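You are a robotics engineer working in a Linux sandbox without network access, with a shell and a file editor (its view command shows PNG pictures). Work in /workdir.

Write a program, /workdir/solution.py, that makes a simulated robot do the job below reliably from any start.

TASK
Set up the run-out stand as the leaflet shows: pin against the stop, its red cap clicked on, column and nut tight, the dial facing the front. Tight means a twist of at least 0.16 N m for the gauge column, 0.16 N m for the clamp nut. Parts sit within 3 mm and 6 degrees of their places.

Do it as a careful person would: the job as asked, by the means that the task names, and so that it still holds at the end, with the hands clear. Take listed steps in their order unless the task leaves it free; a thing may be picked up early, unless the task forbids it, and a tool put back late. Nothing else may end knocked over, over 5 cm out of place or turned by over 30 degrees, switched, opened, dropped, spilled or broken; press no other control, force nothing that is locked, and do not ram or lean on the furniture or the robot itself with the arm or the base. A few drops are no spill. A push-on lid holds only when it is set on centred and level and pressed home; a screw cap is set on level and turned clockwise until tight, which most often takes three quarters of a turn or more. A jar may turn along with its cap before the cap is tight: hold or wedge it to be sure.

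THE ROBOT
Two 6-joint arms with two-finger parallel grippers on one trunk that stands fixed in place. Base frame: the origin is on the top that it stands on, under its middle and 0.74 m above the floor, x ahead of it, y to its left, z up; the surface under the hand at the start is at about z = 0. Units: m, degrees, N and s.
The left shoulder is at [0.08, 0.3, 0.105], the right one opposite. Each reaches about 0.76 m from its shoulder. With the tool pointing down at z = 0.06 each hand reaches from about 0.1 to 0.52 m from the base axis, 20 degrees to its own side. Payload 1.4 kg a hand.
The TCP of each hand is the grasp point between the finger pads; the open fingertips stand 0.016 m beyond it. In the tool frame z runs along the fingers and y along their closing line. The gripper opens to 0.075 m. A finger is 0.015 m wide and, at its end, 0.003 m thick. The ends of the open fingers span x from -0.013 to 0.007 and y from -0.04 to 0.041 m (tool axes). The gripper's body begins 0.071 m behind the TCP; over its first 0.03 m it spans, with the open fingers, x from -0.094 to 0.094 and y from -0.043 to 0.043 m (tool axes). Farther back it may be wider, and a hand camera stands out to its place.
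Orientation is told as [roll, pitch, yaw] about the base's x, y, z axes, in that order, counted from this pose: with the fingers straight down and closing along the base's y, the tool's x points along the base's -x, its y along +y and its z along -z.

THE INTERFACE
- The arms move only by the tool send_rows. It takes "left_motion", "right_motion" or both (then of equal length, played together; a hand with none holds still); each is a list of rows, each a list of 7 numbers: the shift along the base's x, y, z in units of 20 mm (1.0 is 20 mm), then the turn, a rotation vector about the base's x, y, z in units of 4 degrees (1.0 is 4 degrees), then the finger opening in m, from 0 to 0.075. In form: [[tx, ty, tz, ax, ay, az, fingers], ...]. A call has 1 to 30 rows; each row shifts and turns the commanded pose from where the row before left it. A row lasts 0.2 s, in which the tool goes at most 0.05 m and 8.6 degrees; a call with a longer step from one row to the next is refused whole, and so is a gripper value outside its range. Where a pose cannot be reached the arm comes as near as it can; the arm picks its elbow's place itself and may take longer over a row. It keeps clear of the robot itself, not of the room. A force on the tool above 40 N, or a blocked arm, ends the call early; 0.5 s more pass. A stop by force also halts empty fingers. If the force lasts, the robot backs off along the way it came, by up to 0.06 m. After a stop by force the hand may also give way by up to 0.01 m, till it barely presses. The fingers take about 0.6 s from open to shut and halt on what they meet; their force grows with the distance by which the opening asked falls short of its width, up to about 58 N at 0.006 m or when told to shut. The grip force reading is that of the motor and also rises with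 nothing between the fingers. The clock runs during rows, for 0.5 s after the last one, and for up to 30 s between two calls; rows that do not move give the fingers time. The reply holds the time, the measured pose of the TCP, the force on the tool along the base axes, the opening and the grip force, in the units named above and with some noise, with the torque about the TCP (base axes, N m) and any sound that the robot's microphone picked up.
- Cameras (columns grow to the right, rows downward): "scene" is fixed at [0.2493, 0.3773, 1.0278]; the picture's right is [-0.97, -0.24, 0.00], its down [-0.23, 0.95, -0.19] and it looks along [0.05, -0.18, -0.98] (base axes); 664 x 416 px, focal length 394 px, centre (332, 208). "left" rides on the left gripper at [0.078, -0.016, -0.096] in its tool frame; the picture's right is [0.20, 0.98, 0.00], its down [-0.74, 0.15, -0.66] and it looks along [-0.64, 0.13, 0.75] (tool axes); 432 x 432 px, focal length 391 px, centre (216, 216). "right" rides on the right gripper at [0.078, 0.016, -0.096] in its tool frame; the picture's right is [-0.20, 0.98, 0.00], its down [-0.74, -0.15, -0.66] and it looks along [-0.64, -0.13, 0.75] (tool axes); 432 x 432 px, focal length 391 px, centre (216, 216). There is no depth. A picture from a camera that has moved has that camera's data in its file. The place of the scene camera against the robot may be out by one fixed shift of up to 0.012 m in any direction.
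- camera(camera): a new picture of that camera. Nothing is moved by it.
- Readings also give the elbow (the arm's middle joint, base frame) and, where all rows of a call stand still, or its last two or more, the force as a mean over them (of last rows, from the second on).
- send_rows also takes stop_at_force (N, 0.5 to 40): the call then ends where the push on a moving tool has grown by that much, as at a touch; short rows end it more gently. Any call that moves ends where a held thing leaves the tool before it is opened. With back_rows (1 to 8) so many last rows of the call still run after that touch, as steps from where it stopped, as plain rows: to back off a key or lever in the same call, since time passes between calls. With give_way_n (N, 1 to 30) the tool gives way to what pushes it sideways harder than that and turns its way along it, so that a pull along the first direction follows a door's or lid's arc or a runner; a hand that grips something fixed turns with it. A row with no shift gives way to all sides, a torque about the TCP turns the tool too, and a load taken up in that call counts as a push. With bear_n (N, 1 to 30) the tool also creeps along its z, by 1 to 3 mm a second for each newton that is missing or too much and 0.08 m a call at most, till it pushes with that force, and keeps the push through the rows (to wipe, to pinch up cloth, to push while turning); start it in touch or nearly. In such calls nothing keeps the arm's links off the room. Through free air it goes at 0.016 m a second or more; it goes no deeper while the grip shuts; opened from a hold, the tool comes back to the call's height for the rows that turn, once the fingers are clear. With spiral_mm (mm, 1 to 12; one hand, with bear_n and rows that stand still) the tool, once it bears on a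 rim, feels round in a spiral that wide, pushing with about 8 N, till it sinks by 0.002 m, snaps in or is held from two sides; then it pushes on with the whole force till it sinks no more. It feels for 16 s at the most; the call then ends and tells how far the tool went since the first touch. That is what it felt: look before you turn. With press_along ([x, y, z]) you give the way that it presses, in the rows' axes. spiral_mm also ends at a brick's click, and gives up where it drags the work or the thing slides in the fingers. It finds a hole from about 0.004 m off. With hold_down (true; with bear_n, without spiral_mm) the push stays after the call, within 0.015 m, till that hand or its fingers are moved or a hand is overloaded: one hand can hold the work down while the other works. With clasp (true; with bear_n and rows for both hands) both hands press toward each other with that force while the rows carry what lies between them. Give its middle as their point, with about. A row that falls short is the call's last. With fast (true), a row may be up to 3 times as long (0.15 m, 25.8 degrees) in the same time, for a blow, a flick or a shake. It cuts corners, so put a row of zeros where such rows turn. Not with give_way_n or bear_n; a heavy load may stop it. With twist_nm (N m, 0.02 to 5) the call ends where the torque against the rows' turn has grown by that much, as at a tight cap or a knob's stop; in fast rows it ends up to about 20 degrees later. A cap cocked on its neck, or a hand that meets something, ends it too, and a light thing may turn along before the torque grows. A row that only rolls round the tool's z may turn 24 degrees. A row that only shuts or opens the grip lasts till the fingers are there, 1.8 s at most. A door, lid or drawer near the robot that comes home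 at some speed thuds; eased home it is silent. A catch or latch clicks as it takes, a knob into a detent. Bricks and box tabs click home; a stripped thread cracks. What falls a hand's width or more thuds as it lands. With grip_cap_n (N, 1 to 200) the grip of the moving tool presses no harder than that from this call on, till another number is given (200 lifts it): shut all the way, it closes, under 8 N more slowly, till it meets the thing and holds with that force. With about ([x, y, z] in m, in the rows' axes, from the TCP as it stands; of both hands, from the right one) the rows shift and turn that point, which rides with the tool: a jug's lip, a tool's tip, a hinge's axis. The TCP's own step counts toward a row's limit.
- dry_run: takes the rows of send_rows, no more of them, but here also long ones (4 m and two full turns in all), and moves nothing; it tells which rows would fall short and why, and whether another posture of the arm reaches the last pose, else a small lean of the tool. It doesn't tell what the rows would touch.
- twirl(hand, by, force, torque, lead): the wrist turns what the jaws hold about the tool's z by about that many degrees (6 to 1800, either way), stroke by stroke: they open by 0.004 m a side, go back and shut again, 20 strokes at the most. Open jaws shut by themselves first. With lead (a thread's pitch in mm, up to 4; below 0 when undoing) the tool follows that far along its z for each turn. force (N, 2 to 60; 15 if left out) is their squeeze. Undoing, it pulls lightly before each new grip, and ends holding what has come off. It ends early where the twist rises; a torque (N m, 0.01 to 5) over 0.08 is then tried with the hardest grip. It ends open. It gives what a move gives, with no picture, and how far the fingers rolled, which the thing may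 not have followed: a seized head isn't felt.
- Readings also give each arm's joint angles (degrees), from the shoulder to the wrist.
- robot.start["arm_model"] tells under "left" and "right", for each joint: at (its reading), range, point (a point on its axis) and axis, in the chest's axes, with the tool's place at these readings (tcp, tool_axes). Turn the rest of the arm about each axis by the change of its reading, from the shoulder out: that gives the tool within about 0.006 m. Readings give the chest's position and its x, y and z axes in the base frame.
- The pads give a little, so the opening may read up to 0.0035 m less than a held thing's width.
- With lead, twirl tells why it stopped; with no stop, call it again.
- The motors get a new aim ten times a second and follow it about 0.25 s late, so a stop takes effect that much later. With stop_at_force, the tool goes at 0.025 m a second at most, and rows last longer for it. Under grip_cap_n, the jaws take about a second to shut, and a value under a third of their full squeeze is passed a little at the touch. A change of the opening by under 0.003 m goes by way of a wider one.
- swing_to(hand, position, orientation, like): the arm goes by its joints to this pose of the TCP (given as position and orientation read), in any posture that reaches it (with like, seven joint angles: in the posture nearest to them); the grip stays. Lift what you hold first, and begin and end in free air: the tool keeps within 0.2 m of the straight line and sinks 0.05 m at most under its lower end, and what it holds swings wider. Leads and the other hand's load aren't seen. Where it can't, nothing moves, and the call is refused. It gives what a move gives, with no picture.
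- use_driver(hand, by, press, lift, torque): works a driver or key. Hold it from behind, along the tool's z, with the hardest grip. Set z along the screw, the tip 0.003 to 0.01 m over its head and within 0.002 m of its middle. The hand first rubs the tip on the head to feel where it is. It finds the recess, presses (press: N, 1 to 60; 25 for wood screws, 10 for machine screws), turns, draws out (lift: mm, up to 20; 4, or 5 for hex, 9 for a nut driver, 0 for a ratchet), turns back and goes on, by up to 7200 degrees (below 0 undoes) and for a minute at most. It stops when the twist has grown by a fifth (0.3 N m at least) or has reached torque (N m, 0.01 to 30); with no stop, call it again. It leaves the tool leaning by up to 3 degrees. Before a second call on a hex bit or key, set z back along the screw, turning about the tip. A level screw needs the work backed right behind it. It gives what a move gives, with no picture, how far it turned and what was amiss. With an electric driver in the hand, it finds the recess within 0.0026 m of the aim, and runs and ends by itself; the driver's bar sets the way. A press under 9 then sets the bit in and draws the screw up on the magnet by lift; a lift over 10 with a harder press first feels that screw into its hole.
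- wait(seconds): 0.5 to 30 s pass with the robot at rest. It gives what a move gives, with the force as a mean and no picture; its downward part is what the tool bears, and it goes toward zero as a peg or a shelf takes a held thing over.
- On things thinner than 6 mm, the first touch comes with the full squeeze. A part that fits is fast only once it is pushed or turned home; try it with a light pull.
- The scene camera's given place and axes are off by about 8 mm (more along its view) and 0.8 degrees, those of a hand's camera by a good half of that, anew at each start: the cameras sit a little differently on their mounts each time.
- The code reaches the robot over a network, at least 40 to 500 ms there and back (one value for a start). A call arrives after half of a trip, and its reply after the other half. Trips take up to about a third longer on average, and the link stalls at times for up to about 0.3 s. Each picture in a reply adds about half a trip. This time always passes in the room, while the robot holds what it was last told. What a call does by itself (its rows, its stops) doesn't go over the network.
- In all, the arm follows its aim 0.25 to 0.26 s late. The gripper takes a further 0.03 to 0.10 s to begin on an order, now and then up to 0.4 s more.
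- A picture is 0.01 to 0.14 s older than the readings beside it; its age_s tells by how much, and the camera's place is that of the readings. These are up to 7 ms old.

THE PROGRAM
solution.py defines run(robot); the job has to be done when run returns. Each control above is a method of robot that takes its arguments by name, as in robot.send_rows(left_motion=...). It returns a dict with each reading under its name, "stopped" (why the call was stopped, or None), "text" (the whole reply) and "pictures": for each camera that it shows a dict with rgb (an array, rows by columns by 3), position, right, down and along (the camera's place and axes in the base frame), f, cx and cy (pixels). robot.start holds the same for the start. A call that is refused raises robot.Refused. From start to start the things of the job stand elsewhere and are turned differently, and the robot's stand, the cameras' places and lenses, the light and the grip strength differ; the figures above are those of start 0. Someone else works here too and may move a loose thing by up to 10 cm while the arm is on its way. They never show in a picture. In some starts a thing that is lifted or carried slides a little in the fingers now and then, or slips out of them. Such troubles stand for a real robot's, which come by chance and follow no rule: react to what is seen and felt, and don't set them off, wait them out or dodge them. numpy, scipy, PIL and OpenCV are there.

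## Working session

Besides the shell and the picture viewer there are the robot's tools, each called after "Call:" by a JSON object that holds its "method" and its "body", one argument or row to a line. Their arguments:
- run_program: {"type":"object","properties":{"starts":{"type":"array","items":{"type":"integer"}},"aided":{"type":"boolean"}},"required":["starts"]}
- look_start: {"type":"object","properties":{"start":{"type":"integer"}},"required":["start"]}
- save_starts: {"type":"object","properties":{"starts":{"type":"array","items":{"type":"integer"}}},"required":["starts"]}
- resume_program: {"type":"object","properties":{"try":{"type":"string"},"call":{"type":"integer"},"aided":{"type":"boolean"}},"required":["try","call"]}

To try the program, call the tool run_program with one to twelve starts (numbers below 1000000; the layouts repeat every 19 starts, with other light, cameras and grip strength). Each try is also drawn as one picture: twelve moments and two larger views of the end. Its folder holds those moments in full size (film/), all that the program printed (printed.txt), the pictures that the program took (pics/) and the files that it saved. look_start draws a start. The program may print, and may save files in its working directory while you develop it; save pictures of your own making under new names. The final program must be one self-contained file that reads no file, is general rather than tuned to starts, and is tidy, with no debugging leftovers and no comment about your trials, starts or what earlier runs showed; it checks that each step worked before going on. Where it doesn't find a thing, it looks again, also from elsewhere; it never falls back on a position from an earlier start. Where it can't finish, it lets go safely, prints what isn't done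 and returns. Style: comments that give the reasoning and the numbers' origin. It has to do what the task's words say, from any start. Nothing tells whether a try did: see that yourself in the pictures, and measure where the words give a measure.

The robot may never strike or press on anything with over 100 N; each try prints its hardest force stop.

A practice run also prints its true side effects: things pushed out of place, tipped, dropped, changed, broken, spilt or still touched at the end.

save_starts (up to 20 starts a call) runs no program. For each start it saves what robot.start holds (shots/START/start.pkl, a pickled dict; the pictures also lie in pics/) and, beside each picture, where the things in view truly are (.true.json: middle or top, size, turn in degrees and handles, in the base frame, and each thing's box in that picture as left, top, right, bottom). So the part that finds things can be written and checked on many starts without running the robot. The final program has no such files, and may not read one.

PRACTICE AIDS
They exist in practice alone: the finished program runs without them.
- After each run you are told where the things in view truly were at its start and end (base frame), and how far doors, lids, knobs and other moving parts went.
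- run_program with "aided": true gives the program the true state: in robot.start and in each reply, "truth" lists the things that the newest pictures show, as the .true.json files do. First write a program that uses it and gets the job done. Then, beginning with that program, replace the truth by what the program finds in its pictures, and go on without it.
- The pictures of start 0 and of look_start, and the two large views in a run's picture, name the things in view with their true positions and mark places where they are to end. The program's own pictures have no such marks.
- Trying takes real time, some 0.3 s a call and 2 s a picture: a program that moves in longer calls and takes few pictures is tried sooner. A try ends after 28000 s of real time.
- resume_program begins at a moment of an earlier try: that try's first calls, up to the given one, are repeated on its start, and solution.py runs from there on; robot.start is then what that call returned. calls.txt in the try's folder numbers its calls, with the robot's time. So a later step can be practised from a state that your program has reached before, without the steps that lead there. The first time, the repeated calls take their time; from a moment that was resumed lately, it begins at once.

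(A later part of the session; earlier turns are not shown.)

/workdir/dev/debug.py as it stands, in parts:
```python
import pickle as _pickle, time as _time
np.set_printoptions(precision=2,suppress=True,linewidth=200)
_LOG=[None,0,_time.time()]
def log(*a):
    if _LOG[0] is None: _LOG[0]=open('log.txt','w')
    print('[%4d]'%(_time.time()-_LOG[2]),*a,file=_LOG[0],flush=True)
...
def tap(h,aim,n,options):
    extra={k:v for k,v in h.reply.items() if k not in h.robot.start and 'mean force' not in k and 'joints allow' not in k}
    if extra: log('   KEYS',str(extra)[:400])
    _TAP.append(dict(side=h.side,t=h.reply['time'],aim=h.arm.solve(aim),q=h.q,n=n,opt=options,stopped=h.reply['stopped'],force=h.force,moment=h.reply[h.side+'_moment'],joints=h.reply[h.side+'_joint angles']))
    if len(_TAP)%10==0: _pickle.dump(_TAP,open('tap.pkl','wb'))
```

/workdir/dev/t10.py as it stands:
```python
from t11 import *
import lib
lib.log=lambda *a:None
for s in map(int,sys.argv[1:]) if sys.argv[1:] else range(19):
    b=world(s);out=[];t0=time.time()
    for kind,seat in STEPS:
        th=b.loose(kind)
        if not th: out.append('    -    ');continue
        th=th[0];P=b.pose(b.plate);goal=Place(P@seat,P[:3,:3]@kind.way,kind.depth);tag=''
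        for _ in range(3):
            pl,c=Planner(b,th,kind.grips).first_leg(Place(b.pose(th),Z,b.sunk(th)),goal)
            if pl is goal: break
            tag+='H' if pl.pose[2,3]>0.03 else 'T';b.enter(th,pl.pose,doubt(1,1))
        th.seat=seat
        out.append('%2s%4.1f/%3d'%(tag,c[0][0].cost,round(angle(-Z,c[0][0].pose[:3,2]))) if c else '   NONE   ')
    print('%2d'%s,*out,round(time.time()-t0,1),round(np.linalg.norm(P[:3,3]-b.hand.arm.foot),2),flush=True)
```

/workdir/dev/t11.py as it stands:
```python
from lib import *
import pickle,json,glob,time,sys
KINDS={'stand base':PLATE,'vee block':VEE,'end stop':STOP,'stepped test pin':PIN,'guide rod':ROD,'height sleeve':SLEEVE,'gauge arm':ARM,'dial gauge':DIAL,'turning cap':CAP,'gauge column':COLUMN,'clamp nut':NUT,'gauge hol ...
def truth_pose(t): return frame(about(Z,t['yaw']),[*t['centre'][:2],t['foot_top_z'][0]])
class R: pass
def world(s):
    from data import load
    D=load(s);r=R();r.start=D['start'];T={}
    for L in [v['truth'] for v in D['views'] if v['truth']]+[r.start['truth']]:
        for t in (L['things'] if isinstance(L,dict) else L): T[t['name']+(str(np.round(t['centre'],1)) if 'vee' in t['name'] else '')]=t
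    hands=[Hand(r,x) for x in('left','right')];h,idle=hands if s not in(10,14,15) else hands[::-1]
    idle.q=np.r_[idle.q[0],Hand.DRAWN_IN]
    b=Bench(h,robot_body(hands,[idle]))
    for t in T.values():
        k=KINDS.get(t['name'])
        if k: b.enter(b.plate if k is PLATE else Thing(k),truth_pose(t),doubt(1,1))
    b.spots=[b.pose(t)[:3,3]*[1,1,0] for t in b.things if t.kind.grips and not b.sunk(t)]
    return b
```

Call:
{"method": "run_program", "body": {
  "starts": [1,9,14,5],
  "aided": true
}}

```text
start 1: the program ran to its end; ended at 1520 s after 1137 calls; force stops 4, the hardest at 49 N; side effects: none; picture: runs/018_start1/film.png
truly, at the start (base frame, m): stand base middle [0.304, 0.226, 0.016], turned -132.0 degrees; vee block middle [0.438, 0.302, 0.02], turned -143.0 degrees; vee block middle [0.29, 0.451, 0.02], turned -84.0 degrees; end stop middle [0.417, 0.392, 0.031], turned -128.0 degrees; stepped test pin middle [0.523, 0.309, 0.083], turned -135.0 degrees; guide rod middle [0.561, 0.347, 0.065], turned -135.0 degrees; height sleeve middle [0.241, -0.025, 0.025], turned -153.0 degrees; gauge arm middle [0.031, 0.122, 0.008], turned 100.0 degrees; dial gauge middle [0.611, 0.396, 0.061], turned -123.0 degrees; turning cap middle [0.116, 0.044, 0.009], turned -108.0 degrees; gauge column middle [0.311, 0.04, 0.045], turned -113.0 degrees; clamp nut middle [0.164, 0.109, 0.01], turned -122.0 degrees; marker pen middle [0.262, -0.346, 0.009], turned -165.0 degrees; leaflet middle [0.509, -0.039, 0.133], turned -130.0 degrees
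truly, at the end (base frame, m): stand base middle [0.331, 0.225, 0.016], turned -119.0 degrees; vee block middle [0.323, 0.281, 0.043], turned -119.0 degrees; vee block middle [0.28, 0.202, 0.043], turned -119.0 degrees; end stop middle [0.342, 0.315, 0.042], turned -119.0 degrees; stepped test pin middle [0.302, 0.243, 0.059], turned 151.0 degrees; guide rod middle [0.337, 0.219, 0.058], turned -155.0 degrees; gauge arm middle [0.335, 0.218, 0.097], turned -113.0 degrees; dial gauge middle [0.611, 0.397, 0.061], turned -123.0 degrees; turning cap middle [0.268, 0.18, 0.059], turned -29.0 degrees; gauge column middle [0.37, 0.204, 0.068], turned -32.0 degrees; clamp nut middle [0.37, 0.204, 0.116], turned -67.0 degrees; marker pen middle [0.262, -0.346, 0.009], turned -165.0 degrees; worn wheel middle [-0.12, -0.474, 0.007], turned -135.0 degrees; leaflet middle [0.509, -0.039, 0.133], turned -130.0 degrees
test pin: the test pin does not sit right
test pin: the test pin does not sit right
test pin: the test pin does not sit right
test pin: the test pin does not sit right
red cap: the arm did not get through: stopped in row 1 (left hand): the force on the tool passed its limit at 42 N (the readings are from after the stop); the commanded pose is now the measured one
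clamp nut: the clamp nut does not sit right
clamp nut: the clamp nut does not sit right
clamp nut: the arm did not get through: stopped in row 4 (left hand): the force on the tool passed its limit at 40 N (the readings are from after the stop); the commanded pose is now the measured one
clamp nut: the arm did not get through: stopped in row 6 (left hand): the force on the tool passed its limit at 42 N (the readings are from after the stop); the commanded pose is now the measured one
clamp nut: the arm did not get through: stopped in row 6 (left hand): the force on the tool passed its limit at 49 N (the readings are from after the stop); the commanded pose is now the measured one
clamp nut: the part has slipped out of the fingers
solution.py:1457: UserWarning: Gimbal lock detected. Setting third angle to zero since it is not possible to uniquely determine all angles.
  return self.choose(thing, options, views, least)
clamp nut: the clamp nut is not where it was
clamp nut: the arm cannot get at the clamp nut
clamp nut: the arm cannot get at the clamp nut
clamp nut: the arm cannot get at the clamp nut
gave up on the clamp nut
Not fitted: clamp nut, dial gauge

start 9: the program ran to its end; ended at 835 s after 609 calls; force stops 0; side effects: none; picture: runs/018_start9/film.png
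truly, at the start (base frame, m): stand base middle [0.3, 0.216, 0.016], turned -126.0 degrees; vee block middle [0.23, 0.381, 0.02], turned -141.0 degrees; vee block middle [0.388, 0.418, 0.02], turned -69.0 degrees; end stop middle [0.426, 0.537, 0.031], turned -125.0 degrees; stepped test pin middle [0.492, 0.25, 0.083], turned -132.0 degrees; guide rod middle [0.528, 0.29, 0.065], turned -132.0 degrees; height sleeve middle [0.193, -0.042, 0.025], turned -126.0 degrees; gauge arm middle [0.084, 0.164, 0.008], turned 143.0 degrees; dial gauge middle [0.575, 0.342, 0.061], turned -120.0 degrees; turning cap middle [0.166, 0.017, 0.009], turned -125.0 degrees; gauge column middle [0.243, 0.037, 0.045], turned -155.0 degrees; clamp nut middle [0.149, 0.091, 0.01], turned -144.0 degrees; marker pen middle [0.262, -0.346, 0.009], turned -165.0 degrees; leaflet middle [0.497, 0.012, 0.133], turned -127.0 degrees
truly, at the end (base frame, m): stand base middle [0.3, 0.216, 0.016], turned -126.0 degrees; vee block middle [0.3, 0.272, 0.043], turned -126.0 degrees; vee block middle [0.247, 0.2, 0.043], turned -126.0 degrees; end stop middle [0.324, 0.305, 0.042], turned 144.0 degrees; stepped test pin middle [0.275, 0.238, 0.059], turned 144.0 degrees; guide rod middle [0.307, 0.211, 0.058], turned -172.0 degrees; height sleeve middle [0.336, 0.189, 0.065], turned -93.0 degrees; gauge arm middle [0.084, 0.164, 0.008], turned 143.0 degrees; dial gauge middle [0.575, 0.342, 0.061], turned -120.0 degrees; turning cap middle [0.232, 0.18, 0.059], turned 144.0 degrees; gauge column middle [0.336, 0.19, 0.068], turned -85.0 degrees; marker pen middle [0.262, -0.346, 0.009], turned -165.0 degrees; gauge holder middle [0.533, 0.296, 0.023], turned -132.0 degrees; worn wheel middle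 [-0.12, -0.474, 0.007], turned -135.0 degrees; leaflet middle [0.497, 0.012, 0.133], turned -127.0 degrees
red cap: the red cap does not sit right
gauge arm: the arm cannot get at the gauge arm
gauge arm: the arm cannot get at the gauge arm
gauge arm: the arm cannot get at the gauge arm
gauge arm: the arm cannot get at the gauge arm
gauge arm: the arm cannot get at the gauge arm
gauge arm: the arm cannot get at the gauge arm
gauge arm: the arm cannot get at the gauge arm
gauge arm: the arm cannot get at the gauge arm
gauge arm: the arm cannot get at the gauge arm
gauge arm: the arm cannot get at the gauge arm
gave up on the gauge arm
Not fitted: gauge arm, clamp nut, dial gauge

start 14: the program ran to its end; ended at 634 s after 1052 calls; force stops 0; side effects: ro knob on the floor; picture: runs/018_start14/film.png
truly, at the start (base frame, m): stand base middle [0.358, -0.204, 0.016], turned -34.0 degrees; vee block middle [0.26, -0.072, 0.02], turned -40.0 degrees; vee block middle [0.168, -0.08, 0.02], turned 75.0 degrees; end stop middle [0.03, -0.104, 0.031], turned -36.0 degrees; stepped test pin middle [0.228, 0.005, 0.083], turned -51.0 degrees; guide rod middle [0.194, 0.047, 0.065], turned -51.0 degrees; height sleeve middle [0.579, -0.399, 0.025], turned -70.0 degrees; gauge arm middle [0.352, -0.438, 0.008], turned -138.0 degrees; dial gauge middle [0.15, 0.102, 0.061], turned -39.0 degrees; turning cap middle [0.411, -0.392, 0.009], turned -64.0 degrees; gauge column middle [0.537, -0.259, 0.045], turned -60.0 degrees; clamp nut middle [0.467, -0.351, 0.01], turned -52.0 degrees; gauge holder middle [0.189, 0.053, 0.023], turned -51.0 degrees; leaflet middle [0.632, -0.048, 0.133], turned -59.0 degrees
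truly, at the end (base frame, m): stand base middle [0.358, -0.203, 0.016], turned -34.0 degrees; vee block middle [0.302, -0.207, 0.043], turned -34.0 degrees; vee block middle [0.377, -0.257, 0.043], turned -34.0 degrees; end stop middle [0.268, -0.184, 0.042], turned -124.0 degrees; stepped test pin middle [0.336, -0.23, 0.059], turned -124.0 degrees; guide rod middle [0.194, 0.047, 0.065], turned -51.0 degrees; height sleeve middle [0.579, -0.399, 0.025], turned -70.0 degrees; gauge arm middle [0.352, -0.438, 0.008], turned -138.0 degrees; dial gauge middle [0.15, 0.102, 0.061], turned -39.0 degrees; turning cap middle [-0.193, -0.947, -0.731], turned 48.0 degrees; gauge column middle [0.537, -0.259, 0.045], turned -60.0 degrees; clamp nut middle [0.467, -0.351, 0.01], turned -52.0 degrees; gauge holder middle [0.189, 0.053, 0.023], turned -51.0 degrees
solution.py:1916: UserWarning: Gimbal lock detected. Setting third angle to zero since it is not possible to uniquely determine all angles.
  place, picks = Planner(bench, thing, kind.grips).first_leg(start, goal)
red cap: the red cap does not go into its place
red cap: the red cap is not where it was
solution.py:1457: UserWarning: Gimbal lock detected. Setting third angle to zero since it is not possible to uniquely determine all angles.
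  return self.choose(thing, options, views, least)
red cap: the red cap is not where it was
red cap: the red cap is not to be found
red cap: the red cap is not where it was
red cap: the red cap is not to be found
red cap: the red cap is not where it was
red cap: the red cap is not to be found
red cap: the red cap is not where it was
red cap: the red cap is not to be found
gave up on the red cap
Not fitted: red cap, gauge column, height sleeve, guide rod, gauge arm, clamp nut, dial gauge

start 5: the program ran to its end; ended at 1048 s after 731 calls; force stops 0; side effects: none; picture: runs/018_start5/film.png
truly, at the start (base frame, m): stand base middle [0.29, 0.202, 0.016], turned -147.0 degrees; vee block middle [0.287, 0.384, 0.02], turned -120.0 degrees; vee block middle [0.462, 0.384, 0.02], turned -15.0 degrees; end stop middle [0.528, 0.363, 0.031], turned -129.0 degrees; stepped test pin middle [0.522, 0.225, 0.083], turned -144.0 degrees; guide rod middle [0.566, 0.257, 0.065], turned -144.0 degrees; height sleeve middle [0.312, -0.07, 0.025], turned -104.0 degrees; gauge arm middle [0.09, 0.109, 0.008], turned 121.0 degrees; dial gauge middle [0.622, 0.298, 0.061], turned -132.0 degrees; turning cap middle [0.171, -0.033, 0.009], turned -168.0 degrees; gauge column middle [0.287, -0.019, 0.045], turned -143.0 degrees; clamp nut middle [0.191, 0.064, 0.01], turned -167.0 degrees; marker pen middle [0.262, -0.346, 0.009], turned -165.0 degrees; gauge holder middle [0.572, 0.262, 0.023], turned -144.0 degrees; leaflet middle [0.58, 0.002, 0.133], turned -137.0 degrees
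truly, at the end (base frame, m): stand base middle [0.29, 0.202, 0.016], turned -147.0 degrees; vee block middle [0.309, 0.255, 0.043], turned -147.0 degrees; vee block middle [0.237, 0.208, 0.046], turned 33.0 degrees; end stop middle [0.375, 0.299, 0.021], turned 33.0 degrees; stepped test pin middle [0.295, 0.246, 0.06], turned -52.0 degrees; guide rod middle [0.566, 0.257, 0.065], turned -144.0 degrees; height sleeve middle [0.312, -0.07, 0.025], turned -104.0 degrees; gauge arm middle [0.09, 0.109, 0.008], turned 121.0 degrees; dial gauge middle [0.622, 0.298, 0.061], turned -132.0 degrees; turning cap middle [0.384, 0.458, 0.018], turned -128.0 degrees; gauge column middle [0.287, -0.019, 0.045], turned -143.0 degrees; clamp nut middle [0.191, 0.064, 0.01], turned -169.0 degrees; marker pen middle [0.262, -0.346, 0.009], turned -165.0 degrees; worn wheel middle [-0.12, -0.474, 0.007], turned -135.0 degrees
red cap: the red cap is not where it was
solution.py:1916: UserWarning: Gimbal lock detected. Setting third angle to zero since it is not possible to uniquely determine all angles.
  place, picks = Planner(bench, thing, kind.grips).first_leg(start, goal)
red cap: the arm cannot bring the red cap to its place
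red cap: the red cap is not where it was
red cap: the arm did not get through: left hand out of reach, approached as far as the arm can
red cap: the red cap does not sit right
red cap: the red cap is not where it was
solution.py:1457: UserWarning: Gimbal lock detected. Setting third angle to zero since it is not possible to uniquely determine all angles.
  return self.choose(thing, options, views, least)
solution.py:1917: UserWarning: Gimbal lock detected. Setting third angle to zero since it is not possible to uniquely determine all angles.
  self.grasp(thing, picks, (start.depth + HOVER) * start.way)
red cap: the red cap does not sit right
red cap: the red cap is not where it was
red cap: the red cap is not where it was
red cap: the part has slipped out of the fingers
gave up on the red cap
the part has slipped out of the fingers
Not fitted: red cap, gauge column, height sleeve, guide rod, gauge arm, clamp nut, dial gauge
```

```bash
cd /workdir
sed -i 's/^np.set_printoptions/import warnings; warnings.filterwarnings("ignore",message="Gimbal")\nnp.set_printoptions/' dev/debug.py
cat > dev/lg.sh <<'E'
#!/bin/bash
# lg.sh RUN from-regex [n] [exclude-regex]
f=$(ls /workdir/runs/$1/log.txt)
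awk -v p="$2" '$0~p{f=1} f' $f | grep -v "${4:-zzzz}" | head -${3:-40} | sed 's/  */ /g; s/\[ /[/g; s/ \]/]/g' | cut -c1-${W:-150}
E
chmod +x dev/lg.sh; grep -h "KEYS" runs/018*/log.txt | sed 's/^\[ *[0-9]*\] *//; s/[0-9]\+/N/g' | cut -c1-160 | sort | uniq -c | sort -rn | head -12; dev/lg.sh 018_start1 'arm left' 75 'sight base'
```

```text
    445 KEYS {'stops so far': 'N, the hardest at N N'}
      6 KEYS {'stops so far': 'N, the hardest at N N', 'stopped in row N (left hand)': 'the torque grew by the amount asked; the commanded pose is now the measured one'
      4 KEYS {'stops so far': 'N, the hardest at N N', 'stopped in row N (left hand)': 'the force on the tool passed its limit at N N (the readings are from after the s
      2 KEYS {'the left tool went since the first touch': [N.N, N.N, N.N]}
      2 KEYS {'stopped in row N (left hand)': 'the torque grew by the amount asked; the commanded pose is now the measured one'}
      2 KEYS {'heard': 'snap'}
      1 KEYS {'the right tool went since the first touch': [N.N, N.N, N.N]}
      1 KEYS {'the right tool went since the first touch': [-N.N, N.N, -N.N]}
      1 KEYS {'stops so far': 'N, the hardest at N N', 'stopped in row N (left hand)': 'the held thing left the tool; the commanded pose is now the measured one'}
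      1 KEYS {'stopped in row N (left hand)': 'the held thing left the tool; the commanded pose is now the measured one'}
      1 KEYS {'left hand out of reach, approached as far as the arm can': 'row N (row N: joint N at its end (N is at the shoulder); short by N.N m and N.N degrees)'}
      1 KEYS {'heard': 'thud'}
[20] arm left [0.29 0.23 0.] [495.4 -39.6 0.] [0. 0. -130.1]
[57] choose base plate 11 [0.64, 0.61] [308.2 209.2 0.] [0. 0. -127.7]
[57] sight leaflet score 0.94 len 31 [-16.53 1.4 0.07 0. -0.07 1.84] 3
[57] sight leaflet score 0.87 len 45 [-0.74 1.97 0.83 0.09 0.02 0.22] 4
[57] sight leaflet score 0.88 len 45 [5.89 -3.42 3.74 0.34 -0.11 0.09] 5
[57] sight leaflet score 0.95 len 19 [1.69 1.87 3.02 0.3 -0.04 0.29] 6
[62] choose holder 11 [0.63] [537.8 365.6 0.] [0. 0. 44.3]
[62] sight holder score 0.71 len 68 [6.16 -0.22 -1.88 0.37 -0.01 0.16] 7
[62] sight holder score 0.72 len 140 [2.83 -0.83 -3.29 0.5 0.24 -0.42] 8
[63] choose end stop 5 [0.77] [394.9 402.2 0.] [0. 0. 46.6]
[63] sight end stop score 0.84 len 156 [0.35 1.25 -2.82 0.12 0.06 -0.09] 9
[64] choose height sleeve 2 [0.79] [231.5 -22. 0.] [0. 0. 0.]
[64] sight height sleeve score 0.85 len 149 [-1.44 0.27 -1.53 0.2 0.28 -2.39] 10
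[65] choose red cap 2 [0.76] [103.5 44. 0.] [0. 0. 0.]
[65] sight red cap score 0.81 len 106 [-1.25 1.14 -0.31 0.12 0.07 -0.19] 11
[66] sight red cap score 0.79 len 41 [-2.05 1.23 -0.76 0.16 0.08 -0.21] 12
[95] choose gauge arm 11 [0.68] [16. 123.7 0.] [0. 0. 103.1]
[95] sight gauge arm score 0.76 len 161 [-1.07 1.94 0.59 0.65 0.12 -0.33] 13
[109] choose vee block 11 [0.7, 0.65] [269.5 459.4 0.] [0. 0. 95.5]
[109] sight vee block score 0.75 len 227 [-0.71 -0.1 -0.6 -0.04 -0.1 0.06] 14
[109] sight vee block score 0.72 len 226 [-1.1 -0.34 -0.56 0.06 0.03 -0.09] 15
[121] choose vee block 11 [0.65] [417.1 314.4 0.] [0. 0. 40.9]
[122] sight vee block score 0.69 len 230 [0.25 0.73 -0.51 0.05 0.1 -0.16] 16
[122] sight vee block score 0.68 len 98 [0.51 -0.52 0.5 -0.05 -0.12 -0.14] 17
[124] choose gauge column 10 [0.59] [299.6 47.3 0.] [0. 0. 0.]
[124] sight gauge column score 0.67 len 198 [-1.5 1.54 -0.46 -0.09 -0.03 -0.09] 18
[124] sight gauge column score 0.60 len 133 [0.02 -1.37 -0.12 -0.37 -0. -0.03] 19
[126] choose clamp nut 11 [0.79] [150. 113.4 0.] [0. 0. 0.]
[127] sight clamp nut score 0.85 len 109 [0.36 -0.15 -0.34 -0.03 -0.02 -0.03] 20
[127] sight clamp nut score 0.83 len 109 [0.78 -0.88 -0.03 -0.1 -0.05 0.08] 21
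[157] choose test pin 2 [0.64] [505.1 322.3 7.8] [-0.3 0.1 -133.6]
[157] sight test pin score 0.70 len 92 [2.48 -0.28 -0.51 0.08 0.1 8.4] 22
[161] choose dial gauge 24 [0.73, 0.36, 0.35, 0.2] [590.7 411.9 6.] [-0.3 0.1 -133.6]
[162] sight dial gauge score 0.79 len 161 [0.6 0.35 -0.49 0.04 0.1 0.38] 23
[162] choose guide rod 2 [0.63, 0.4] [542.4 361.1 17.9] [-0.3 0.1 -133.7]
[162] sight guide rod score 0.68 len 62 [0.12 -0.12 -0.2 -0.05 -0.3 -0.01] 24
[190] errors [0. -0.46 1.07 3.52 -2.4 3.6 0.04 0.85 1.23] [1.76 3.67 3.91 -0.14 0.6 -0.16]
[190] scene eye 0.76 [1.45 5.04 15.9 1.78 -0.2 -1.13]
[190] STEP 0 vee block t=105
[190] plan vee block direct 1.7 0
[196] pick vee block [0. 0. 26.] [180. 30. 180.] [-6. 4. 101. 48. -18. -43.]
[197] sight vee block score 0.73 len 190 [-0.09 2.61 -0.59 0.25 -0.39 0.35] 32
[205] gripped 0.0442 52.6 [0.09 -0.37 0.57 -0.28 -0.18 0.18]
[207] hold score 0.76 len 160 [0.6 0.23 -1.16 -0.23 -0.21 -0.44] 0.0442 33
[216] hold score 0.78 len 162 [0.12 -0.07 -0.27 0.17 0.28 0.07] 0.0442 34
[217] plate score 0.91 len 39 [-1.53 0.42 -0.21 0.21 0.1 0.29] 35
[217] miss [2.57 2.2 -7.51 0.77 -1.3 0.41]
[224] hold score 0.77 len 166 [-0.08 0.03 0.08 -0.08 -0.22 -0.11] 0.0442 36
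[224] plate score 0.92 len 23 [-0.7 -0.25 0.36 0.03 0.15 0.22] 37
[224] miss [-0.07 -0.53 0.17 -0.1 0.27 -0.19]
[231] slide level 10.9 short 10.9 [-1. -1.1 0.] [0.09 0.11 0.05] [0. 0. -2.]
[232] slide level 8.9 short 9.5 [-0.5 -0. 0.] [0.09 0.1 -0.15] [0.3 0.3 -2.2]
[234] slide level 6.9 short 7.6 [-0.5 0.7 0.] [0.05 0.02 -0.2] [-0.4 -0.6 -2.4]
[235] slide level 4.9 short 5.3 [-0.1 1.7 -0.] [-0.07 0. -0.25] [0.3 0.6 -2.7]
[236] slide level 2.9 short 2.8 [-0.3 0.7 -0.] [-0.04 -0.12 0.] [-1. 0. -2.2]
[237] slide level 0.9 short 0.4 [-0.3 0.1 0.] [-0.03 0.09 0.] [-0.3 0.6 -3.]
[238] slide level -1.1 short -0.3 [-0.4 0.3 0.] [-0.25 0.14 0.07] [-1.4 -0.8 4.8]
[240] slide level -3.1 short -1.0 [-0.4 1.1 -0.] [-0.51 0.11 0.09] [-5.3 -0.3 12.]
[241] slide level -4.0 short -1.1 [-0.5 0.7 0.] [-0.57 0.05 0.15] [-5.6 -1.4 13.]
[247] plate score 0.94 len 31 [-0.53 0.05 0.08 0.04 0.08 0.19] 38
[247] seat vee block score 0.80 len 159 [0.62 0.23 -0.45 -0.16 -0.59 0.24] 39
[247] STEP 1 vee block t=146
[247] plan vee block direct 0.9 0
[251] pick vee block [0. 0. 26.] [180. 0. 180.] [44. 5. 97. 73. 2. -56.]
[252] sight vee block score 0.65 len 193 [-1.63 2.29 -0.36 0.38 -0.37 -0.17] 40
[258] gripped 0.044 52.8 [-0.51 0.1 -0.78 0.18 0.28 0.03]
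[261] hold score 0.76 len 169 [0.29 0.17 -2.56 -0.22 0.66 -0.1] 0.044 41
[271] hold score 0.76 len 170 [0.34 -0.17 -0.54 0.31 -0.31 -0.06] 0.044 42
[271] plate score 0.74 len 219 [-0.57 -0.5 -0.52 0.36 -0.12 0.28] 43
[271] miss [0.28 2.87 -9.71 -0.29 0.51 -0.17]
[279] hold score 0.80 len 170 [0.2 -0.05 -0.16 0.04 -0.41 0.16] 0.044 44
[279] plate score 0.76 len 222 [0.51 -0.33 -0.12 0.17 -0.02 -0.04] 45
[279] miss [-0.89 -1.12 0.34 -0.33 0.86 0.07]
[286] slide level 10.8 short 11.5 [0.3 -0.3 0.] [0.03 -0.21 -0.17] [-0.4 -0.5 -2.3]
[287] slide level 8.8 short 9.9 [-0. -0.9 0.] [0.07 0.01 0.03] [0.2 -0.1 -2.7]
```

```bash
cd /workdir && sed -i "s/and 'joints allow' not in k}/and 'joints allow' not in k and k!='stops so far'}/" dev/debug.py; dev/lg.sh 018_start1 'STEP 3 ' 62 'slide level [1-9]'; echo; grep -B6 -A8 "heard" runs/018_start9/log.txt | sed 's/  */ /g' | cut -c1-150
```

```text
[351] STEP 3 test pin t=214
[352] plan test pin direct 1.7 0
[358] pick test pin [5.4 0. 78.5] [180. -65. 180.] [31. 40. 73. 72. 67. -83.]
[358] sight test pin score 0.74 len 48 [3. -1.62 -1.02 -0.12 -0.25 1.18] 56
[364] gripped 0.0113 52.9 [0.91 1.71 -2.86 0.62 -0.11 0.18]
[369] hold score 0.75 len 52 [3.19 0.13 -0.06 0.05 -1.22 0.17] 0.0113 57
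[379] hold score 0.82 len 50 [1.42 0. -1.16 -0.11 0.84 -0.23] 0.0113 58
[379] plate score 0.75 len 267 [0.56 0.54 -1.6 0.08 -0.24 -0.31] 59
[379] miss [3.22 -1.23 -9.01 0.07 -1.33 0.05]
[385] hold score 0.89 len 50 [0.48 -0.05 -0.52 -0.01 0.2 -0.06] 0.0113 60
[385] plate score 0.78 len 233 [1. 1.04 -1.72 0.23 -0.38 -0.35] 61
[385] miss [0.6 0.61 -1.44 -0.02 0.17 0.21]
[388] hold score 0.89 len 50 [0.16 -0.02 -0.21 -0. 0.06 -0.02] 0.0113 62
[389] plate score 0.79 len 229 [-0.1 0.24 -1.9 0.17 -0.39 -0.04] 63
[389] miss [-0.12 0.93 -0.87 0.06 0.4 0.25]
[404] slide level -0.9 short 1.0 [-0.1 -0.9 0.] [-0.19 -0.05 0.24] [-1.2 1.1 1.9]
[407] slide level -2.9 short -0.4 [-0.6 -0.3 0.] [0.05 -0.05 0.05] [-3.9 1.6 8.]
[409] slide level -4.0 short -1.6 [-0.6 -0.1 0.] [0.19 -0.01 -0.03] [-7.9 1.7 10.9]
[416] slide level -1.0 short -0.0 [-0.8 0.7 -0.6] [0.16 -0.27 -0.48] [-3.8 0.1 1.8]
[418] slide level -2.0 short -0.6 [-0.8 0.7 -0.7] [0.25 -0.42 -0.41] [-5. -0.8 2.6]
[426] plate score 0.73 len 361 [0.1 -0.11 -4.1 -0.29 -0.64 -0.02] 64
[426] seat test pin score 0.88 len 48 [1.48 -0.04 -0.02 0.22 0.74 0.] 65
[433] plate score 0.78 len 462 [-0.05 0.85 -2.97 -0.04 -0.66 0.04] 66
[433] seat test pin score 0.89 len 68 [1.02 0.13 -0.02 -0.55 1.45 0.] 67
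[439] plate score 0.78 len 366 [-1.53 1.36 -0.33 0.47 0.13 0.19] 68
[439] seat test pin score 0.87 len 87 [2.29 -0.73 2.34 -0.44 -1.16 -0.01] 69
[439] STEP 3 test pin the test pin does not sit right t=273
[439] plan test pin direct 1.2 0
[443] pick test pin [5.4 0. 78.5] [180. -65. 180.] [-11. -58. 133. 63. -6. -66.]
[444] sight test pin score 0.90 len 51 [-4.35 2.93 2.88 1.09 1.69 -0.45] 70
[451] gripped 0.0112 52.6 [-0.46 0.27 0.85 -0.18 0.01 -0.2]
[454] hold score 0.80 len 52 [-1.48 0.15 0.23 0.09 0.16 0.3] 0.0112 71
[458] hold score 0.83 len 52 [-0.5 -0.07 0.17 0.09 -0.47 0.15] 0.0112 72
[458] plate score 0.77 len 256 [-0.34 1.03 -0.5 0.25 -0.32 0.02] 73
[458] miss [0.7 -3.09 -9.04 -1.03 -0.31 0.21]
[465] hold score 0.86 len 53 [-0.01 0.01 -0. -0.03 -0.08 -0.07] 0.0112 74
[465] plate score 0.77 len 254 [-0.81 0.86 -0.76 0.22 -0.28 0.09] 75
[465] miss [0.39 0.55 0.35 0.29 -0.09 -0.17]
[475] slide level -0.8 short -0.4 [0.2 1.5 -0.] [-0.13 -0.08 -0.27] [-5.1 0.6 6.6]
[477] slide level -2.8 short -1.1 [-0.4 0.5 -0.] [-0.05 0.09 -0.11] [-4.1 2.8 7.4]
[480] slide level -4.0 short -2.5 [-0.5 1.5 -0.] [-0.07 0.1 -0.41] [-11. 2.8 13.8]
[486] slide level -1.0 short 1.4 [0.2 -0.2 -0.6] [0.19 -0.4 0.39] [-12.2 0.5 11.]
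[488] slide level -2.0 short 1.0 [0.2 -0.2 -1.2] [0.59 -0.47 0.6] [-13. 0.3 12.1]
[496] plate score 0.73 len 356 [-0.77 1.56 -1.99 0.13 -0.25 0.06] 76
[496] seat test pin score 0.88 len 63 [1.6 0.01 -0.02 0.23 0.78 -0.] 77
[503] plate score 0.78 len 469 [-0.52 1.03 -2.18 0.04 -0.61 -0.] 78
[503] seat test pin score 0.89 len 71 [0.93 0.09 -0.02 -0.51 1.32 0.] 79
[509] plate score 0.77 len 368 [-1.27 1.85 -0.29 0.63 0.03 0.2] 80
[509] seat test pin score 0.86 len 89 [4.52 -1.73 2.19 -0.89 -2.19 0.01] 81
[509] STEP 3 test pin the test pin does not sit right t=320
[509] plan test pin direct 1.2 0
[513] pick test pin [5.4 0. 78.5] [180. -65. 180.] [-13. -59. 133. 63. -8. -68.]
[514] sight test pin score 0.81 len 66 [0.84 1.65 -1.36 0.84 -1.42 -0.09] 82
[521] gripped 0.011 52.7 [1.08 0.24 -1.41 0.15 -0.17 0.04]
[524] hold score 0.82 len 53 [1. -0.34 -0.68 0.25 1.34 0.34] 0.011 83
[528] hold score 0.81 len 52 [0.5 0.03 0.2 -0.04 0.79 -0.07] 0.011 84
[528] plate score 0.76 len 260 [-0.41 1.08 -0.71 0.27 -0.32 0.04] 85
[528] miss [3.03 -2.16 -5.38 -0.51 -1.32 0.65]
[534] hold score 0.83 len 51 [0.75 0.28 0.37 -0.24 1.07 -0.31] 0.011 86
[534] plate score 0.77 len 242 [-0.06 1. -0.66 0.21 -0.18 0.01] 87
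[534] miss [-0.15 1.08 3.24 0.87 -1.15 0.26]
[539] hold score 0.85 len 52 [0.46 0.11 -0.03 -0.11 0.47 -0.13] 0.011 88

[ 733] slide level 0.7 short 0.3 [ 0. -0. -0.4] [-0.05 -0.28 0.22] [ 0. -1.7 -0.6]
[ 736] slide level -1.3 short -0.7 [ 0.3 -0.2 -1.2] [ 0.33 -0.11 0.15] [-0.6 -2.7 1.1]
[ 738] slide level -3.3 short -1.6 [ 0.3 -0.3 -1.3] [ 0.66 -0.14 0.22] [-4.2 -4.9 6.2]
[ 740] slide level -5.3 short -2.1 [ 0.4 -0.3 -1.4] [ 1.02 -0.46 0.14] [-5. -6.3 6.9]
[ 743] slide level -7.3 short -2.4 [ 0.4 -0.3 -1.6] [ 1.09 -0.52 0.14] [-5.6 -5. 8.5]
[ 745] slide level -9.3 short -2.8 [ 0.4 -0.3 -1.6] [ 1.37 -0.63 -0.02] [ -8. -10.6 12.4]
[ 747] KEYS {'heard': 'snap'}
[ 747] slide level -11.0 short -4.2 [ 0.4 -0.3 -1.2] [ 1.5 -0.75 -0.01] [ -9. -11. 12.2]
[ 754] plate score 0.84 len 208 [ 0.25 -1.4 -0.57 -0.18 -0.87 0.04] 92
[ 754] seat red cap score 0.79 len 76 [-0.64 -0.19 -0.5 0.12 -0.42 0.03] 93
[ 754] STEP 5 gauge column t=494
[ 755] plan gauge column direct 0.5 0
[ 759] pick gauge column [ 0. 0. 62.] [180. 0. 180.] [-52. 22. 69. 92. 2. -4.]
[ 759] sight gauge column score 0.65 len 177 [-1.08 -0.15 0.45 -0.36 0.52 -0. ] 94
[ 765] gripped 0.015 54.6 [ 0.47 0.49 0.04 0.06 -0.19 0.06]
```

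```bash
cd /workdir && dev/lg.sh 018_start1 'STEP 5 ' 36 'slide level [0-9]\|STOP\|KEYS\|hold score\|miss'; echo ...; dev/lg.sh 018_start1 'STEP 8 ' 85 'STOP\|KEYS\|hold score\|plate score\|plan\|slide level [12][0-9]'
```

```text
[924] STEP 5 gauge column t=574
[925] plan gauge column direct 0.2 0
[930] pick gauge column [0. 0. 62.] [180. 0. 180.] [-46. 28. 60. 87. 2. -5.]
[931] sight gauge column score 0.68 len 172 [-1.45 1.22 0.13 -0.73 -0.24 -0.01] 138
[938] gripped 0.0153 52.7 [-0.48 0.11 -0.81 -0.06 0.1 0.05]
[948] plate score 0.79 len 322 [-1.38 -0.26 0.25 0.35 0.01 0.39] 141
[954] plate score 0.79 len 264 [-0.21 -0.76 0.06 0.17 -0.15 0.32] 143
[959] plate score 0.79 len 283 [0.18 -0.49 -0.34 0.14 -0.12 0.25] 145
[971] slide level -0.4 short 4.1 [0.6 -1.2 0.] [0.26 0.39 0.05] [1.1 0.2 12.7]
[972] strokes 162 42 level 4.1
[987] stroke turned 161 [0.7 -0.6 3.8] [0.6 -0.3 -160.5] [0.7 -0.3 8.] [-0.02 0.1 0.04]
[1018] stroke turned 203 [0.9 -0.4 2.4] [0.8 -0.4 -160.9] [0.8 -1. 6.1] [0.25 0.03 0.02]
[1048] stroke turned 203 [0.8 -0.8 1.2] [1. -0.4 -160.8] [1.3 -1.1 4.4] [0.12 0.32 0.02]
[1078] stroke turned 203 [0.2 -0.8 1.2] [0.9 -0.7 -160.6] [0.1 -1.4 5.8] [0.16 0.11 0.04]
[1111] stroke turned 203 [0.7 -0.5 0.1] [0.9 -0.3 -160.6] [1.5 -0.1 5.4] [0.17 0.13 0.]
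[1147] stroke turned 203 [0.3 -0.9 -0.7] [1.1 -0.4 -160.7] [0.9 -0.6 5.2] [0.16 0.23 0.02]
[1187] stroke turned 203 [0.1 -1. -2.] [1.1 -0.3 -161.1] [1.8 0. 3.8] [0.17 0.36 0.04]
[1210] stroke stopped in row 10 (left hand): the torque grew by the amount turned 56 [0. -1.2 -0.7] [-0.3 -0.3 -13.7] [1.1 0.2 1.7] [0.07 0.01 -0.17]
[1225] stroke stopped in row 3 (left hand): the torque grew by the amount turned 12 [0.7 -0.6 -0.2] [0.2 0.2 30.2] [1.1 1.6 3.2] [-0.11 -0.08 -0.19]
[1233] plate score 0.77 len 396 [0.98 0.25 -0.11 0.33 -0.14 0.05] 146
[1233] seat gauge column score 0.84 len 144 [-0.12 -0.33 0.77 0.36 -0.23 -0.01] 147
[1233] STEP 6 height sleeve t=749
[1235] plan height sleeve direct 1.6 0
[1240] pick height sleeve [0. 0. 36.] [180. 10. 180.] [-62. 20. 76. 70. 3. -4.]
[1241] sight height sleeve score 0.85 len 142 [-3.37 4.84 3.68 -0.5 0.08 -2.11] 148
[1248] gripped 0.0231 53.2 [2.05 1.06 1.78 0.13 -0.32 -0.71]
[1259] plate score 0.77 len 167 [-0.55 1.2 -0.2 0.44 0.01 0.25] 151
[1265] plate score 0.80 len 167 [-0.74 0.61 -0.81 0.18 0.26 0.2] 153
[1312] slide level -0.6 short -0.5 [-0.9 0.4 0.] [0.13 -0.07 -0.72] [-0.4 -0.5 4.5]
[1314] slide level -2.6 short -1.0 [-1. 0.3 0.] [0.13 -0.07 -0.72] [0.8 -1.1 11.7]
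[1316] slide level -4.0 short -1.4 [-1.3 -0.5 0.] [0.07 0.06 -0.53] [0.5 1.1 15.3]
[1322] plate score 0.80 len 220 [-0.1 -0.2 0.46 0.28 0.1 0.3] 154
[1322] seat height sleeve score 0.88 len 114 [-0.55 0.04 -1.52 0.28 0.86 -0.01] 155
[1322] STEP 7 guide rod t=805
[1324] plan guide rod direct 0.2 0
[1330] pick guide rod [0. 0. 80.] [180. 20. 180.] [8. 39. 34. 81. 4. 2.]
...
[1389] STEP 8 gauge arm t=848
[1392] route refused
[1393] route refused
[1393] route refused
[1393] route refused
[1393] route refused
[1393] no route [-114. -14. 116. 73. 3. 52.]
[1395] route refused
[1395] route refused
[1395] route refused
[1396] route refused
[1396] route refused
[1396] no route [-119. -11. 114. 73. 3. 47.]
[1402] pick gauge arm [-0. -7. 17.9] [-180. 30. -90.] [-79. -22. 124. 74. 33. 86.]
[1403] sight gauge arm score 0.81 len 207 [0.73 1.71 2.15 0.45 -0.58 0.67] 164
[1411] gripped 0.0296 52.7 [-0.47 0.03 -1.19 -0.03 0.17 -0.71]
[1428] miss [6.12 -1.25 -7.59 -0.62 -2.22 -1.6]
[1435] miss [0.11 0.01 -0.42 0.85 -0.48 -1.]
[1452] slide level 6.1 short 7.0 [-2. 0.2 0.] [0.16 -0.45 -0.67] [0.1 1.2 2.2]
[1456] slide level 1.1 short 4.5 [-2.3 -0.4 0.] [0.29 -0.17 -0.53] [-3.4 2.6 11.2]
[1459] slide level -0.9 short 2.0 [-1.5 -0.4 0.] [0.22 0.01 -0.54] [-5.1 5.4 15.5]
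[1461] slide level -2.9 short 0.0 [-1.6 0.1 0.] [0.21 0.14 -0.7] [-5.3 3.4 14.8]
[1464] slide level -4.0 short -0.5 [-1.6 0.2 0.] [0.29 -0.17 -0.73] [-5. 4. 14.6]
[1471] seat gauge arm score 0.78 len 137 [-1.52 2.3 -3.81 4.12 2.35 -0.19] 171
[1475] seat gauge arm score 0.82 len 198 [0.03 0.63 -1.72 3.86 -0.64 -0.1] 173
[1475] STEP 9 clamp nut t=903
[1481] pick clamp nut [0. 0. 20.] [180. 0. 180.] [-66. -3. 107. 71. 2. 4.]
[1482] sight clamp nut score 0.89 len 109 [-1.21 3.23 0.5 0.1 0.16 2.08] 174
[1490] gripped 0.0308 53.4 [0.46 -0.02 0.34 0.09 -0.02 -0.84]
[1508] miss [2.58 0.64 -7.45 -1.34 -1.14 -1.41]
[1516] miss [-1.68 -0.52 -0.15 -1.12 0.13 -1.14]
[1524] miss [-1.13 -0.95 0.18 -0.07 0.18 -0.82]
[1531] slide level 9.7 short 10.2 [-0.4 -0.8 0.] [0.01 -0.13 -0.48] [0.8 1.3 0.6]
[1533] slide level 7.7 short 7.9 [1.1 -0.8 -0.] [0.03 0.19 -0.59] [-0.1 -0.4 0.1]
[1535] slide level 5.7 short 5.8 [0.2 0.2 -0.] [-0.13 0.04 -0.57] [0.9 -1.9 0.5]
[1538] slide level 3.7 short 4.7 [-0.2 -0.7 0.] [-0.11 0.14 -0.58] [4.5 0.6 7.8]
[1541] slide level 1.7 short 4.4 [-0.3 -1. 0.] [-0.02 0.11 -0.68] [-0.1 0.7 5.7]
[1544] slide level -0.3 short 3.5 [-0.4 -1. 0.] [0.32 0.39 -0.82] [2.3 1.7 14.8]
[1547] slide level -2.3 short 3.0 [-0.4 -0.9 0.] [0.32 0.39 -0.82] [2.7 2.6 18.8]
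[1548] strokes 204 0 level 3.0
[1566] stroke turned 201 [0.6 -0.5 2.3] [0.7 0.5 159.] [-2.4 1.2 10.3] [-0.48 -0.3 0.04]
[1593] stroke turned 201 [1.7 -0.6 1.6] [0.7 0.4 158.9] [-1.2 1.1 4.1] [-0.52 -0.48 0.06]
[1632] stroke turned 202 [1.4 -0.6 0.2] [0.6 0.5 158.4] [0.9 -0.1 4.6] [-0.1 0.19 0.03]
[1671] stroke turned 201 [1.1 -0.2 -0.1] [0.5 0.3 158.8] [0.4 0.1 4.6] [-0.25 0.02 0.02]
[1711] stroke turned 201 [0.9 -0.5 -0.4] [0.6 0.2 159.] [-1.2 0.7 4.6] [-0.49 -0.34 0.06]
[1750] stroke turned 201 [1.3 -0.5 -0.6] [0.6 0. 159.2] [-2.2 1.2 5.4] [-0.56 -0.29 0.04]
[1790] stroke turned 201 [0.4 -0. -1.3] [0.5 -0.2 158.7] [0.8 0.1 5.6] [-0.28 0.02 0.06]
[1839] stroke turned 201 [1.3 -0.4 -0.6] [0.7 -0.1 159.] [-1.3 0.8 6.7] [-0.3 -0.15 0.06]
[1889] stroke turned 201 [0.7 0.1 -1.5] [0.4 -0.5 159.] [-1.4 -0.2 2.9] [-0.18 -0.06 0.04]
[1920] stroke stopped in row 13 (left hand): the torque grew by the amount turned 79 [0.5 -0.2 -0.6] [0.1 -0.2 -78.9] [1.5 -0.5 3.6] [0.07 -0.01 -0.3]
[1937] stroke stopped in row 3 (left hand): the torque grew by the amount turned 5 [-1.1 0.5 -0.2] [0.4 0.5 -4.9] [4.7 0.9 4.5] [0.07 0.64 -0.38]
[1947] seat clamp nut score 0.77 len 111 [0.96 -0.17 -1.5 -0.39 0.61 -0.06] 183
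[1953] seat clamp nut score 0.84 len 102 [-0.91 -1.72 -3.26 -0.5 0.65 -0.03] 185
[1958] seat clamp nut score 0.80 len 101 [1.02 -0.92 -1.49 -1.26 0.84 0.01] 187
[1958] STEP 9 clamp nut the clamp nut does not sit right t=1142
[1964] pick clamp nut [-0.9 0. 19.9] [180. 10. 180.] [-18. 0. 79. 86. 5. 1.]
[1964] sight clamp nut score 0.84 len 108 [0.04 -0.79 -1.01 0.76 -0.72 -0.02] 188
[1974] gripped 0.0306 52.4 [0.46 1.96 0.37 0.26 -0.19 -1.24]
[1974] strokes 48 18 level -3.2
[1980] stroke stopped in row 3 (left hand): the torque grew by the amount turned 7 [1.1 0. -3.5] [0.3 -0.5 -7.4] [1.1 0.2 2.4] [0.01 0.08 -0.34]
[1996] stroke stopped in row 3 (left hand): the torque grew by the amount turned 3 [-1.2 -1.2 -0.6] [0.2 0.2 15.3] [0.3 0.6 1.9] [-0.05 0.01 -0.24]
[2006] seat clamp nut score 0.84 len 108 [-1.77 -0.25 -0.34 0.48 -0.81 -0.05] 190
[2011] seat clamp nut score 0.86 len 102 [0.35 1.64 -2.97 0.24 -0.78 0.] 192
[2016] seat clamp nut score 0.83 len 101 [-2.53 0.09 -0.37 0.46 -0.58 0.06] 194
[2016] STEP 9 clamp nut the clamp nut does not sit right t=1180
[2022] pick clamp nut [-0.9 0. 19.9] [180. 10. 180.] [-19. 1. 77. 87. 7. 16.]
[2023] sight clamp nut score 0.87 len 107 [1.2 0.06 -1.12 -3.11 0.23 -0.03] 195
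[2032] gripped 0.0303 53.6 [-1.05 0. 0.53 0.17 0.12 -0.7]
[2040] STEP 9 clamp nut the arm did not get through: stopped in row 4 (left hand): the force on the tool passed its limit at 40 N (the readings are fr
[2060] STEP 9 clamp nut the arm did not get through: stopped in row 6 (left hand): the force on the tool passed its limit at 42 N (the readings are fr
[2080] STEP 9 clamp nut the arm did not get through: stopped in row 6 (left hand): the force on the tool passed its limit at 49 N (the readings are fr
[2095] STEP 9 clamp nut the part has slipped out of the fingers t=1209
[2120] choose clamp nut 44 [0.49, 0.44, 0.42, 0.42] None
[2184] choose clamp nut 53 [0.46, 0.44, 0.43, 0.34] None
[2227] choose clamp nut 51 [0.5, 0.49, 0.48, 0.48] None
[2279] no route [-89. -5. 74. 99. 0. 0.]
[2405] choose clamp nut 53 [0.47, 0.47, 0.47, 0.46] [273.4 193.6 38.4] [-155.8 90. 0.]
[2405] sight clamp nut score 0.37 len 95 [-0.98 1.11 -0.74 0.45 0.19 0.59] 196
[2405] sight clamp nut score 0.45 len 104 [5.32 2.97 1.79 -0.76 -1.83 -2.99] 197
[2413] via 18.6 [264.5 157. 24.7] [0. 0. 0.]
[2440] pick clamp nut [7.7 0. 18.4] [180. -50. 180.] [-67. -30. 130. 56. -43. -24.]
[2440] STEP 9 clamp nut the clamp nut is not where it was t=1359
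[2461] choose clamp nut 28 [0.44, 0.41, 0.41, 0.4] None
[2508] choose clamp nut 34 [0.49, 0.47, 0.45, 0.41] None
[2536] choose clamp nut 34 [0.55, 0.52, 0.51, 0.46] None
```

```bash
cd /workdir && dev/lg.sh 018_start14 'STEP 4 ' 70 'STOP\|KEYS\|slide level [0-9]\|choose\|no route'
```

```text
[482] STEP 4 red cap t=280
[483] plan red cap direct inf 84
[489] via 13.9 [222. 10.8 64.1] [60. 90. 0.]
[497] pick red cap [-5.2 0. 18.4] [180. 35. 180.] [-15. -6. 117. 33. 0. 3.]
[498] sight red cap score 0.84 len 91 [-4.64 2.28 -2.66 -0.18 0.5 -0.97] 66
[504] gripped 0.0338 55.0 [1.43 1.23 0.13 0.13 -0.37 0.22]
[507] hold score 0.86 len 57 [-0.2 -0.25 -1.49 0.22 -0.22 -0.04] 0.0338 67
[525] hold score 0.83 len 57 [0.04 -0.02 -0.08 0.01 0.25 0.] 0.0338 68
[534] slide level -1.0 short -1.0 [-0.1 -1.1 0.] [-0.1 -0.24 0.04] [-0.2 -0.5 2.]
[536] slide level -2.0 short -1.1 [-0.3 -0.8 0.] [-0.45 -0.8 0.03] [-1.2 -2. 2.6]
[542] plan red cap direct 1.6 0
[545] pick red cap [-8.5 0. 14.1] [180. 70. 180.] [41. 6. 93. 76. -22. 101.]
[546] sight red cap score 0.85 len 76 [1.79 -1.51 0.54 0.64 0.05 -0.09] 69
[553] gripped 0.0346 55.5 [-0.04 -0.26 0.02 -0.2 -0.07 0.19]
[555] hold score 0.79 len 79 [0.41 -0.18 -1.22 0.07 -0.39 0.04] 0.0346 70
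[565] hold score 0.78 len 79 [0.09 0. -0.01 -0.02 -0.15 0.06] 0.0346 71
[565] plate score 0.76 len 199 [-3.01 -0.17 -0.17 -0.09 0.18 0.09] 72
[565] miss [-11.83 8.25 0.88 0.71 0.3 0.08]
[570] hold score 0.76 len 72 [0.01 0.01 -0.02 0.02 -0.08 -0.06] 0.0346 73
[571] plate score 0.79 len 242 [-3.25 0.15 0.08 -0.07 0.22 0.07] 74
[571] miss [-0.03 0.57 1.38 0.26 0.17 -0.13]
[585] slide level -0.2 short 8.7 [1.5 2.2 -4.1] [0.52 2. 0.12] [5.3 -4.6 1.5]
[587] slide level -2.2 short 8.4 [2. 2.9 -5.3] [0.76 2.55 0.12] [6.3 -5.9 1.9]
[590] slide level -4.2 short 8.3 [2.3 3.5 -6.] [0.95 3.23 0.25] [6.8 -6.3 2.5]
[591] hold score 0.78 len 69 [0.09 0.03 -0.19 -0.03 -0.14 0.05] 0.0346 75
[595] hold score 0.78 len 79 [-0.04 -0.02 0.1 0.02 0.27 -0.04] 0.0346 76
[595] plate score 0.76 len 220 [-2.68 -1.04 -0.18 -0.22 0.14 -0.14] 77
[595] miss [-5.08 -0.51 -0.39 -0.33 0.19 -0.28]
[601] hold score 0.78 len 73 [0.01 0.02 -0.04 -0.01 -0.08 -0.01] 0.0346 78
[602] plate score 0.78 len 240 [-2.52 -0.7 -0.34 -0.25 0.15 -0.24] 79
[602] miss [-0.91 0.61 -2.57 0.11 0.26 -0.04]
[607] hold score 0.77 len 73 [0.01 -0.01 -0.02 -0. 0.01 0.02] 0.0346 80
[607] plate score 0.79 len 243 [-2.72 -0.37 -0.49 -0.21 0.21 -0.18] 81
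[607] miss [0.3 0.62 0.32 0.16 0.06 0.1]
[624] slide level -1.5 short 8.2 [0.8 1.3 -4.8] [0.75 2.2 0.07] [4.6 -4.8 1.9]
[626] slide level -3.5 short 8.0 [1.1 1.6 -5.6] [0.94 2.35 0.35] [5.4 -5.1 1.5]
[628] slide level -5.5 short 8.0 [1.3 1.9 -6.8] [1.02 2.75 0.58] [7.2 -5.3 2.5]
[629] hold score 0.78 len 68 [-0.06 -0.05 0.07 0.01 -0.1 0.02] 0.0346 82
[679] spiral , 97.7, 56.2, 55.3, 13.3]
right_elbow: [0.1859, -0.3287, 0.3431]
right joints allow a turn about the tool's z of: [110.0, -140.0]
the right tool went since the first touch: [0.001, 0.0033, 0.0022]
chest position: [-0.0001, -0.0, 0.1049]
chest axes: [[1.0, 0.0, 0.0], [0.0, 1.0, 0.0], [0.0, 0.0, 1.0]]
[688] slide level -0.3 short 6.3 [0.6 0.9 -2.7] [0.51 1.77 0.44] [12.3 -8.4 0.9]
[690] slide level -2.3 short 6.1 [0.8 1.1 -3.] [0.68 2.13 0.44] [12.9 -8.6 0.3]
[692] slide level -4.3 short 5.8 [1. 1.5 -3.5] [0.93 2.67 0.33] [13.2 -10.1 1.4]
[695] slide level -6.3 short 5.4 [1.4 2. -4.] [1.3 3.26 0.11] [12.9 -8.3 1.3]
[698] slide level -8.3 short 5.2 [1.5 2.2 -4.6] [1.45 3.54 0.32] [14.4 -10.6 0.]
[706] hold score 0.75 len 69 [-0.73 -0.22 0.67 0.03 1.81 0.15] 0.0346 83
[706] plate score 0.68 len 262 [-3.76 0.01 -0.07 -0.27 0.16 0.3] 84
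[706] miss [8.91 -3.92 -0.41 -2.21 -4.96 0.65]
[721] hold score 0.76 len 73 [0.29 0.17 -0.48 -0.05 0.11 -0.08] 0.0346 85
[721] plate score 0.79 len 252 [-2.57 -0.81 0.03 -0.27 0.22 -0.08] 86
[721] miss [4.24 -2.93 -1.93 -0.09 -1.23 -0.13]
[727] hold score 0.76 len 73 [0.12 0.04 -0.17 -0.02 -0.02 0.02] 0.0346 87
[727] plate score 0.79 len 256 [-2.34 -0.81 -0.15 -0.28 0.11 -0.03] 88
[727] miss [3.53 -0.97 -0.38 -0.36 -1.1 0.4]
[733] hold score 0.76 len 73 [0.04 0.02 -0.07 -0.01 -0.02 -0.] 0.0346 89
[734] plate score 0.79 len 256 [-2.6 -0.59 -0.15 -0.31 0.08 0.03] 90
[734] miss [3.44 -0.44 1.03 -0.31 -0.95 0.48]
[739] hold score 0.76 len 73 [-0. -0. 0.02 0. 0.02 -0.01] 0.0346 91
[739] plate score 0.79 len 254 [-3.61 0.09 -0.28 -0.27 0.15 0.17] 92
[739] miss [3.29 0.28 1.27 0. -0.9 0.36]
[756] slide level -0.6 short 8.1 [0.9 1.4 -5.7] [0.56 2.07 0.37] [7.9 -7.5 1.2]
[758] slide level -2.6 short 7.9 [1.2 1.8 -6.4] [0.74 2.44 0.67] [6.5 -6.6 2.5]
[760] slide level -4.6 short 7.5 [1.3 2. -6.6] [0.77 2.75 0.6] [7.2 -8.1 2.4]
[761] hold score 0.77 len 65 [-0.06 0.01 0.04 0.01 -0.05 -0.05] 0.0346 93
[764] hold score 0.76 len 73 [-0. -0.02 0.05 -0.01 0.2 0.06] 0.0346 94
[764] plate score 0.77 len 250 [-2.69 -0.82 -0.04 -0.31 0.23 -0.09] 95
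```

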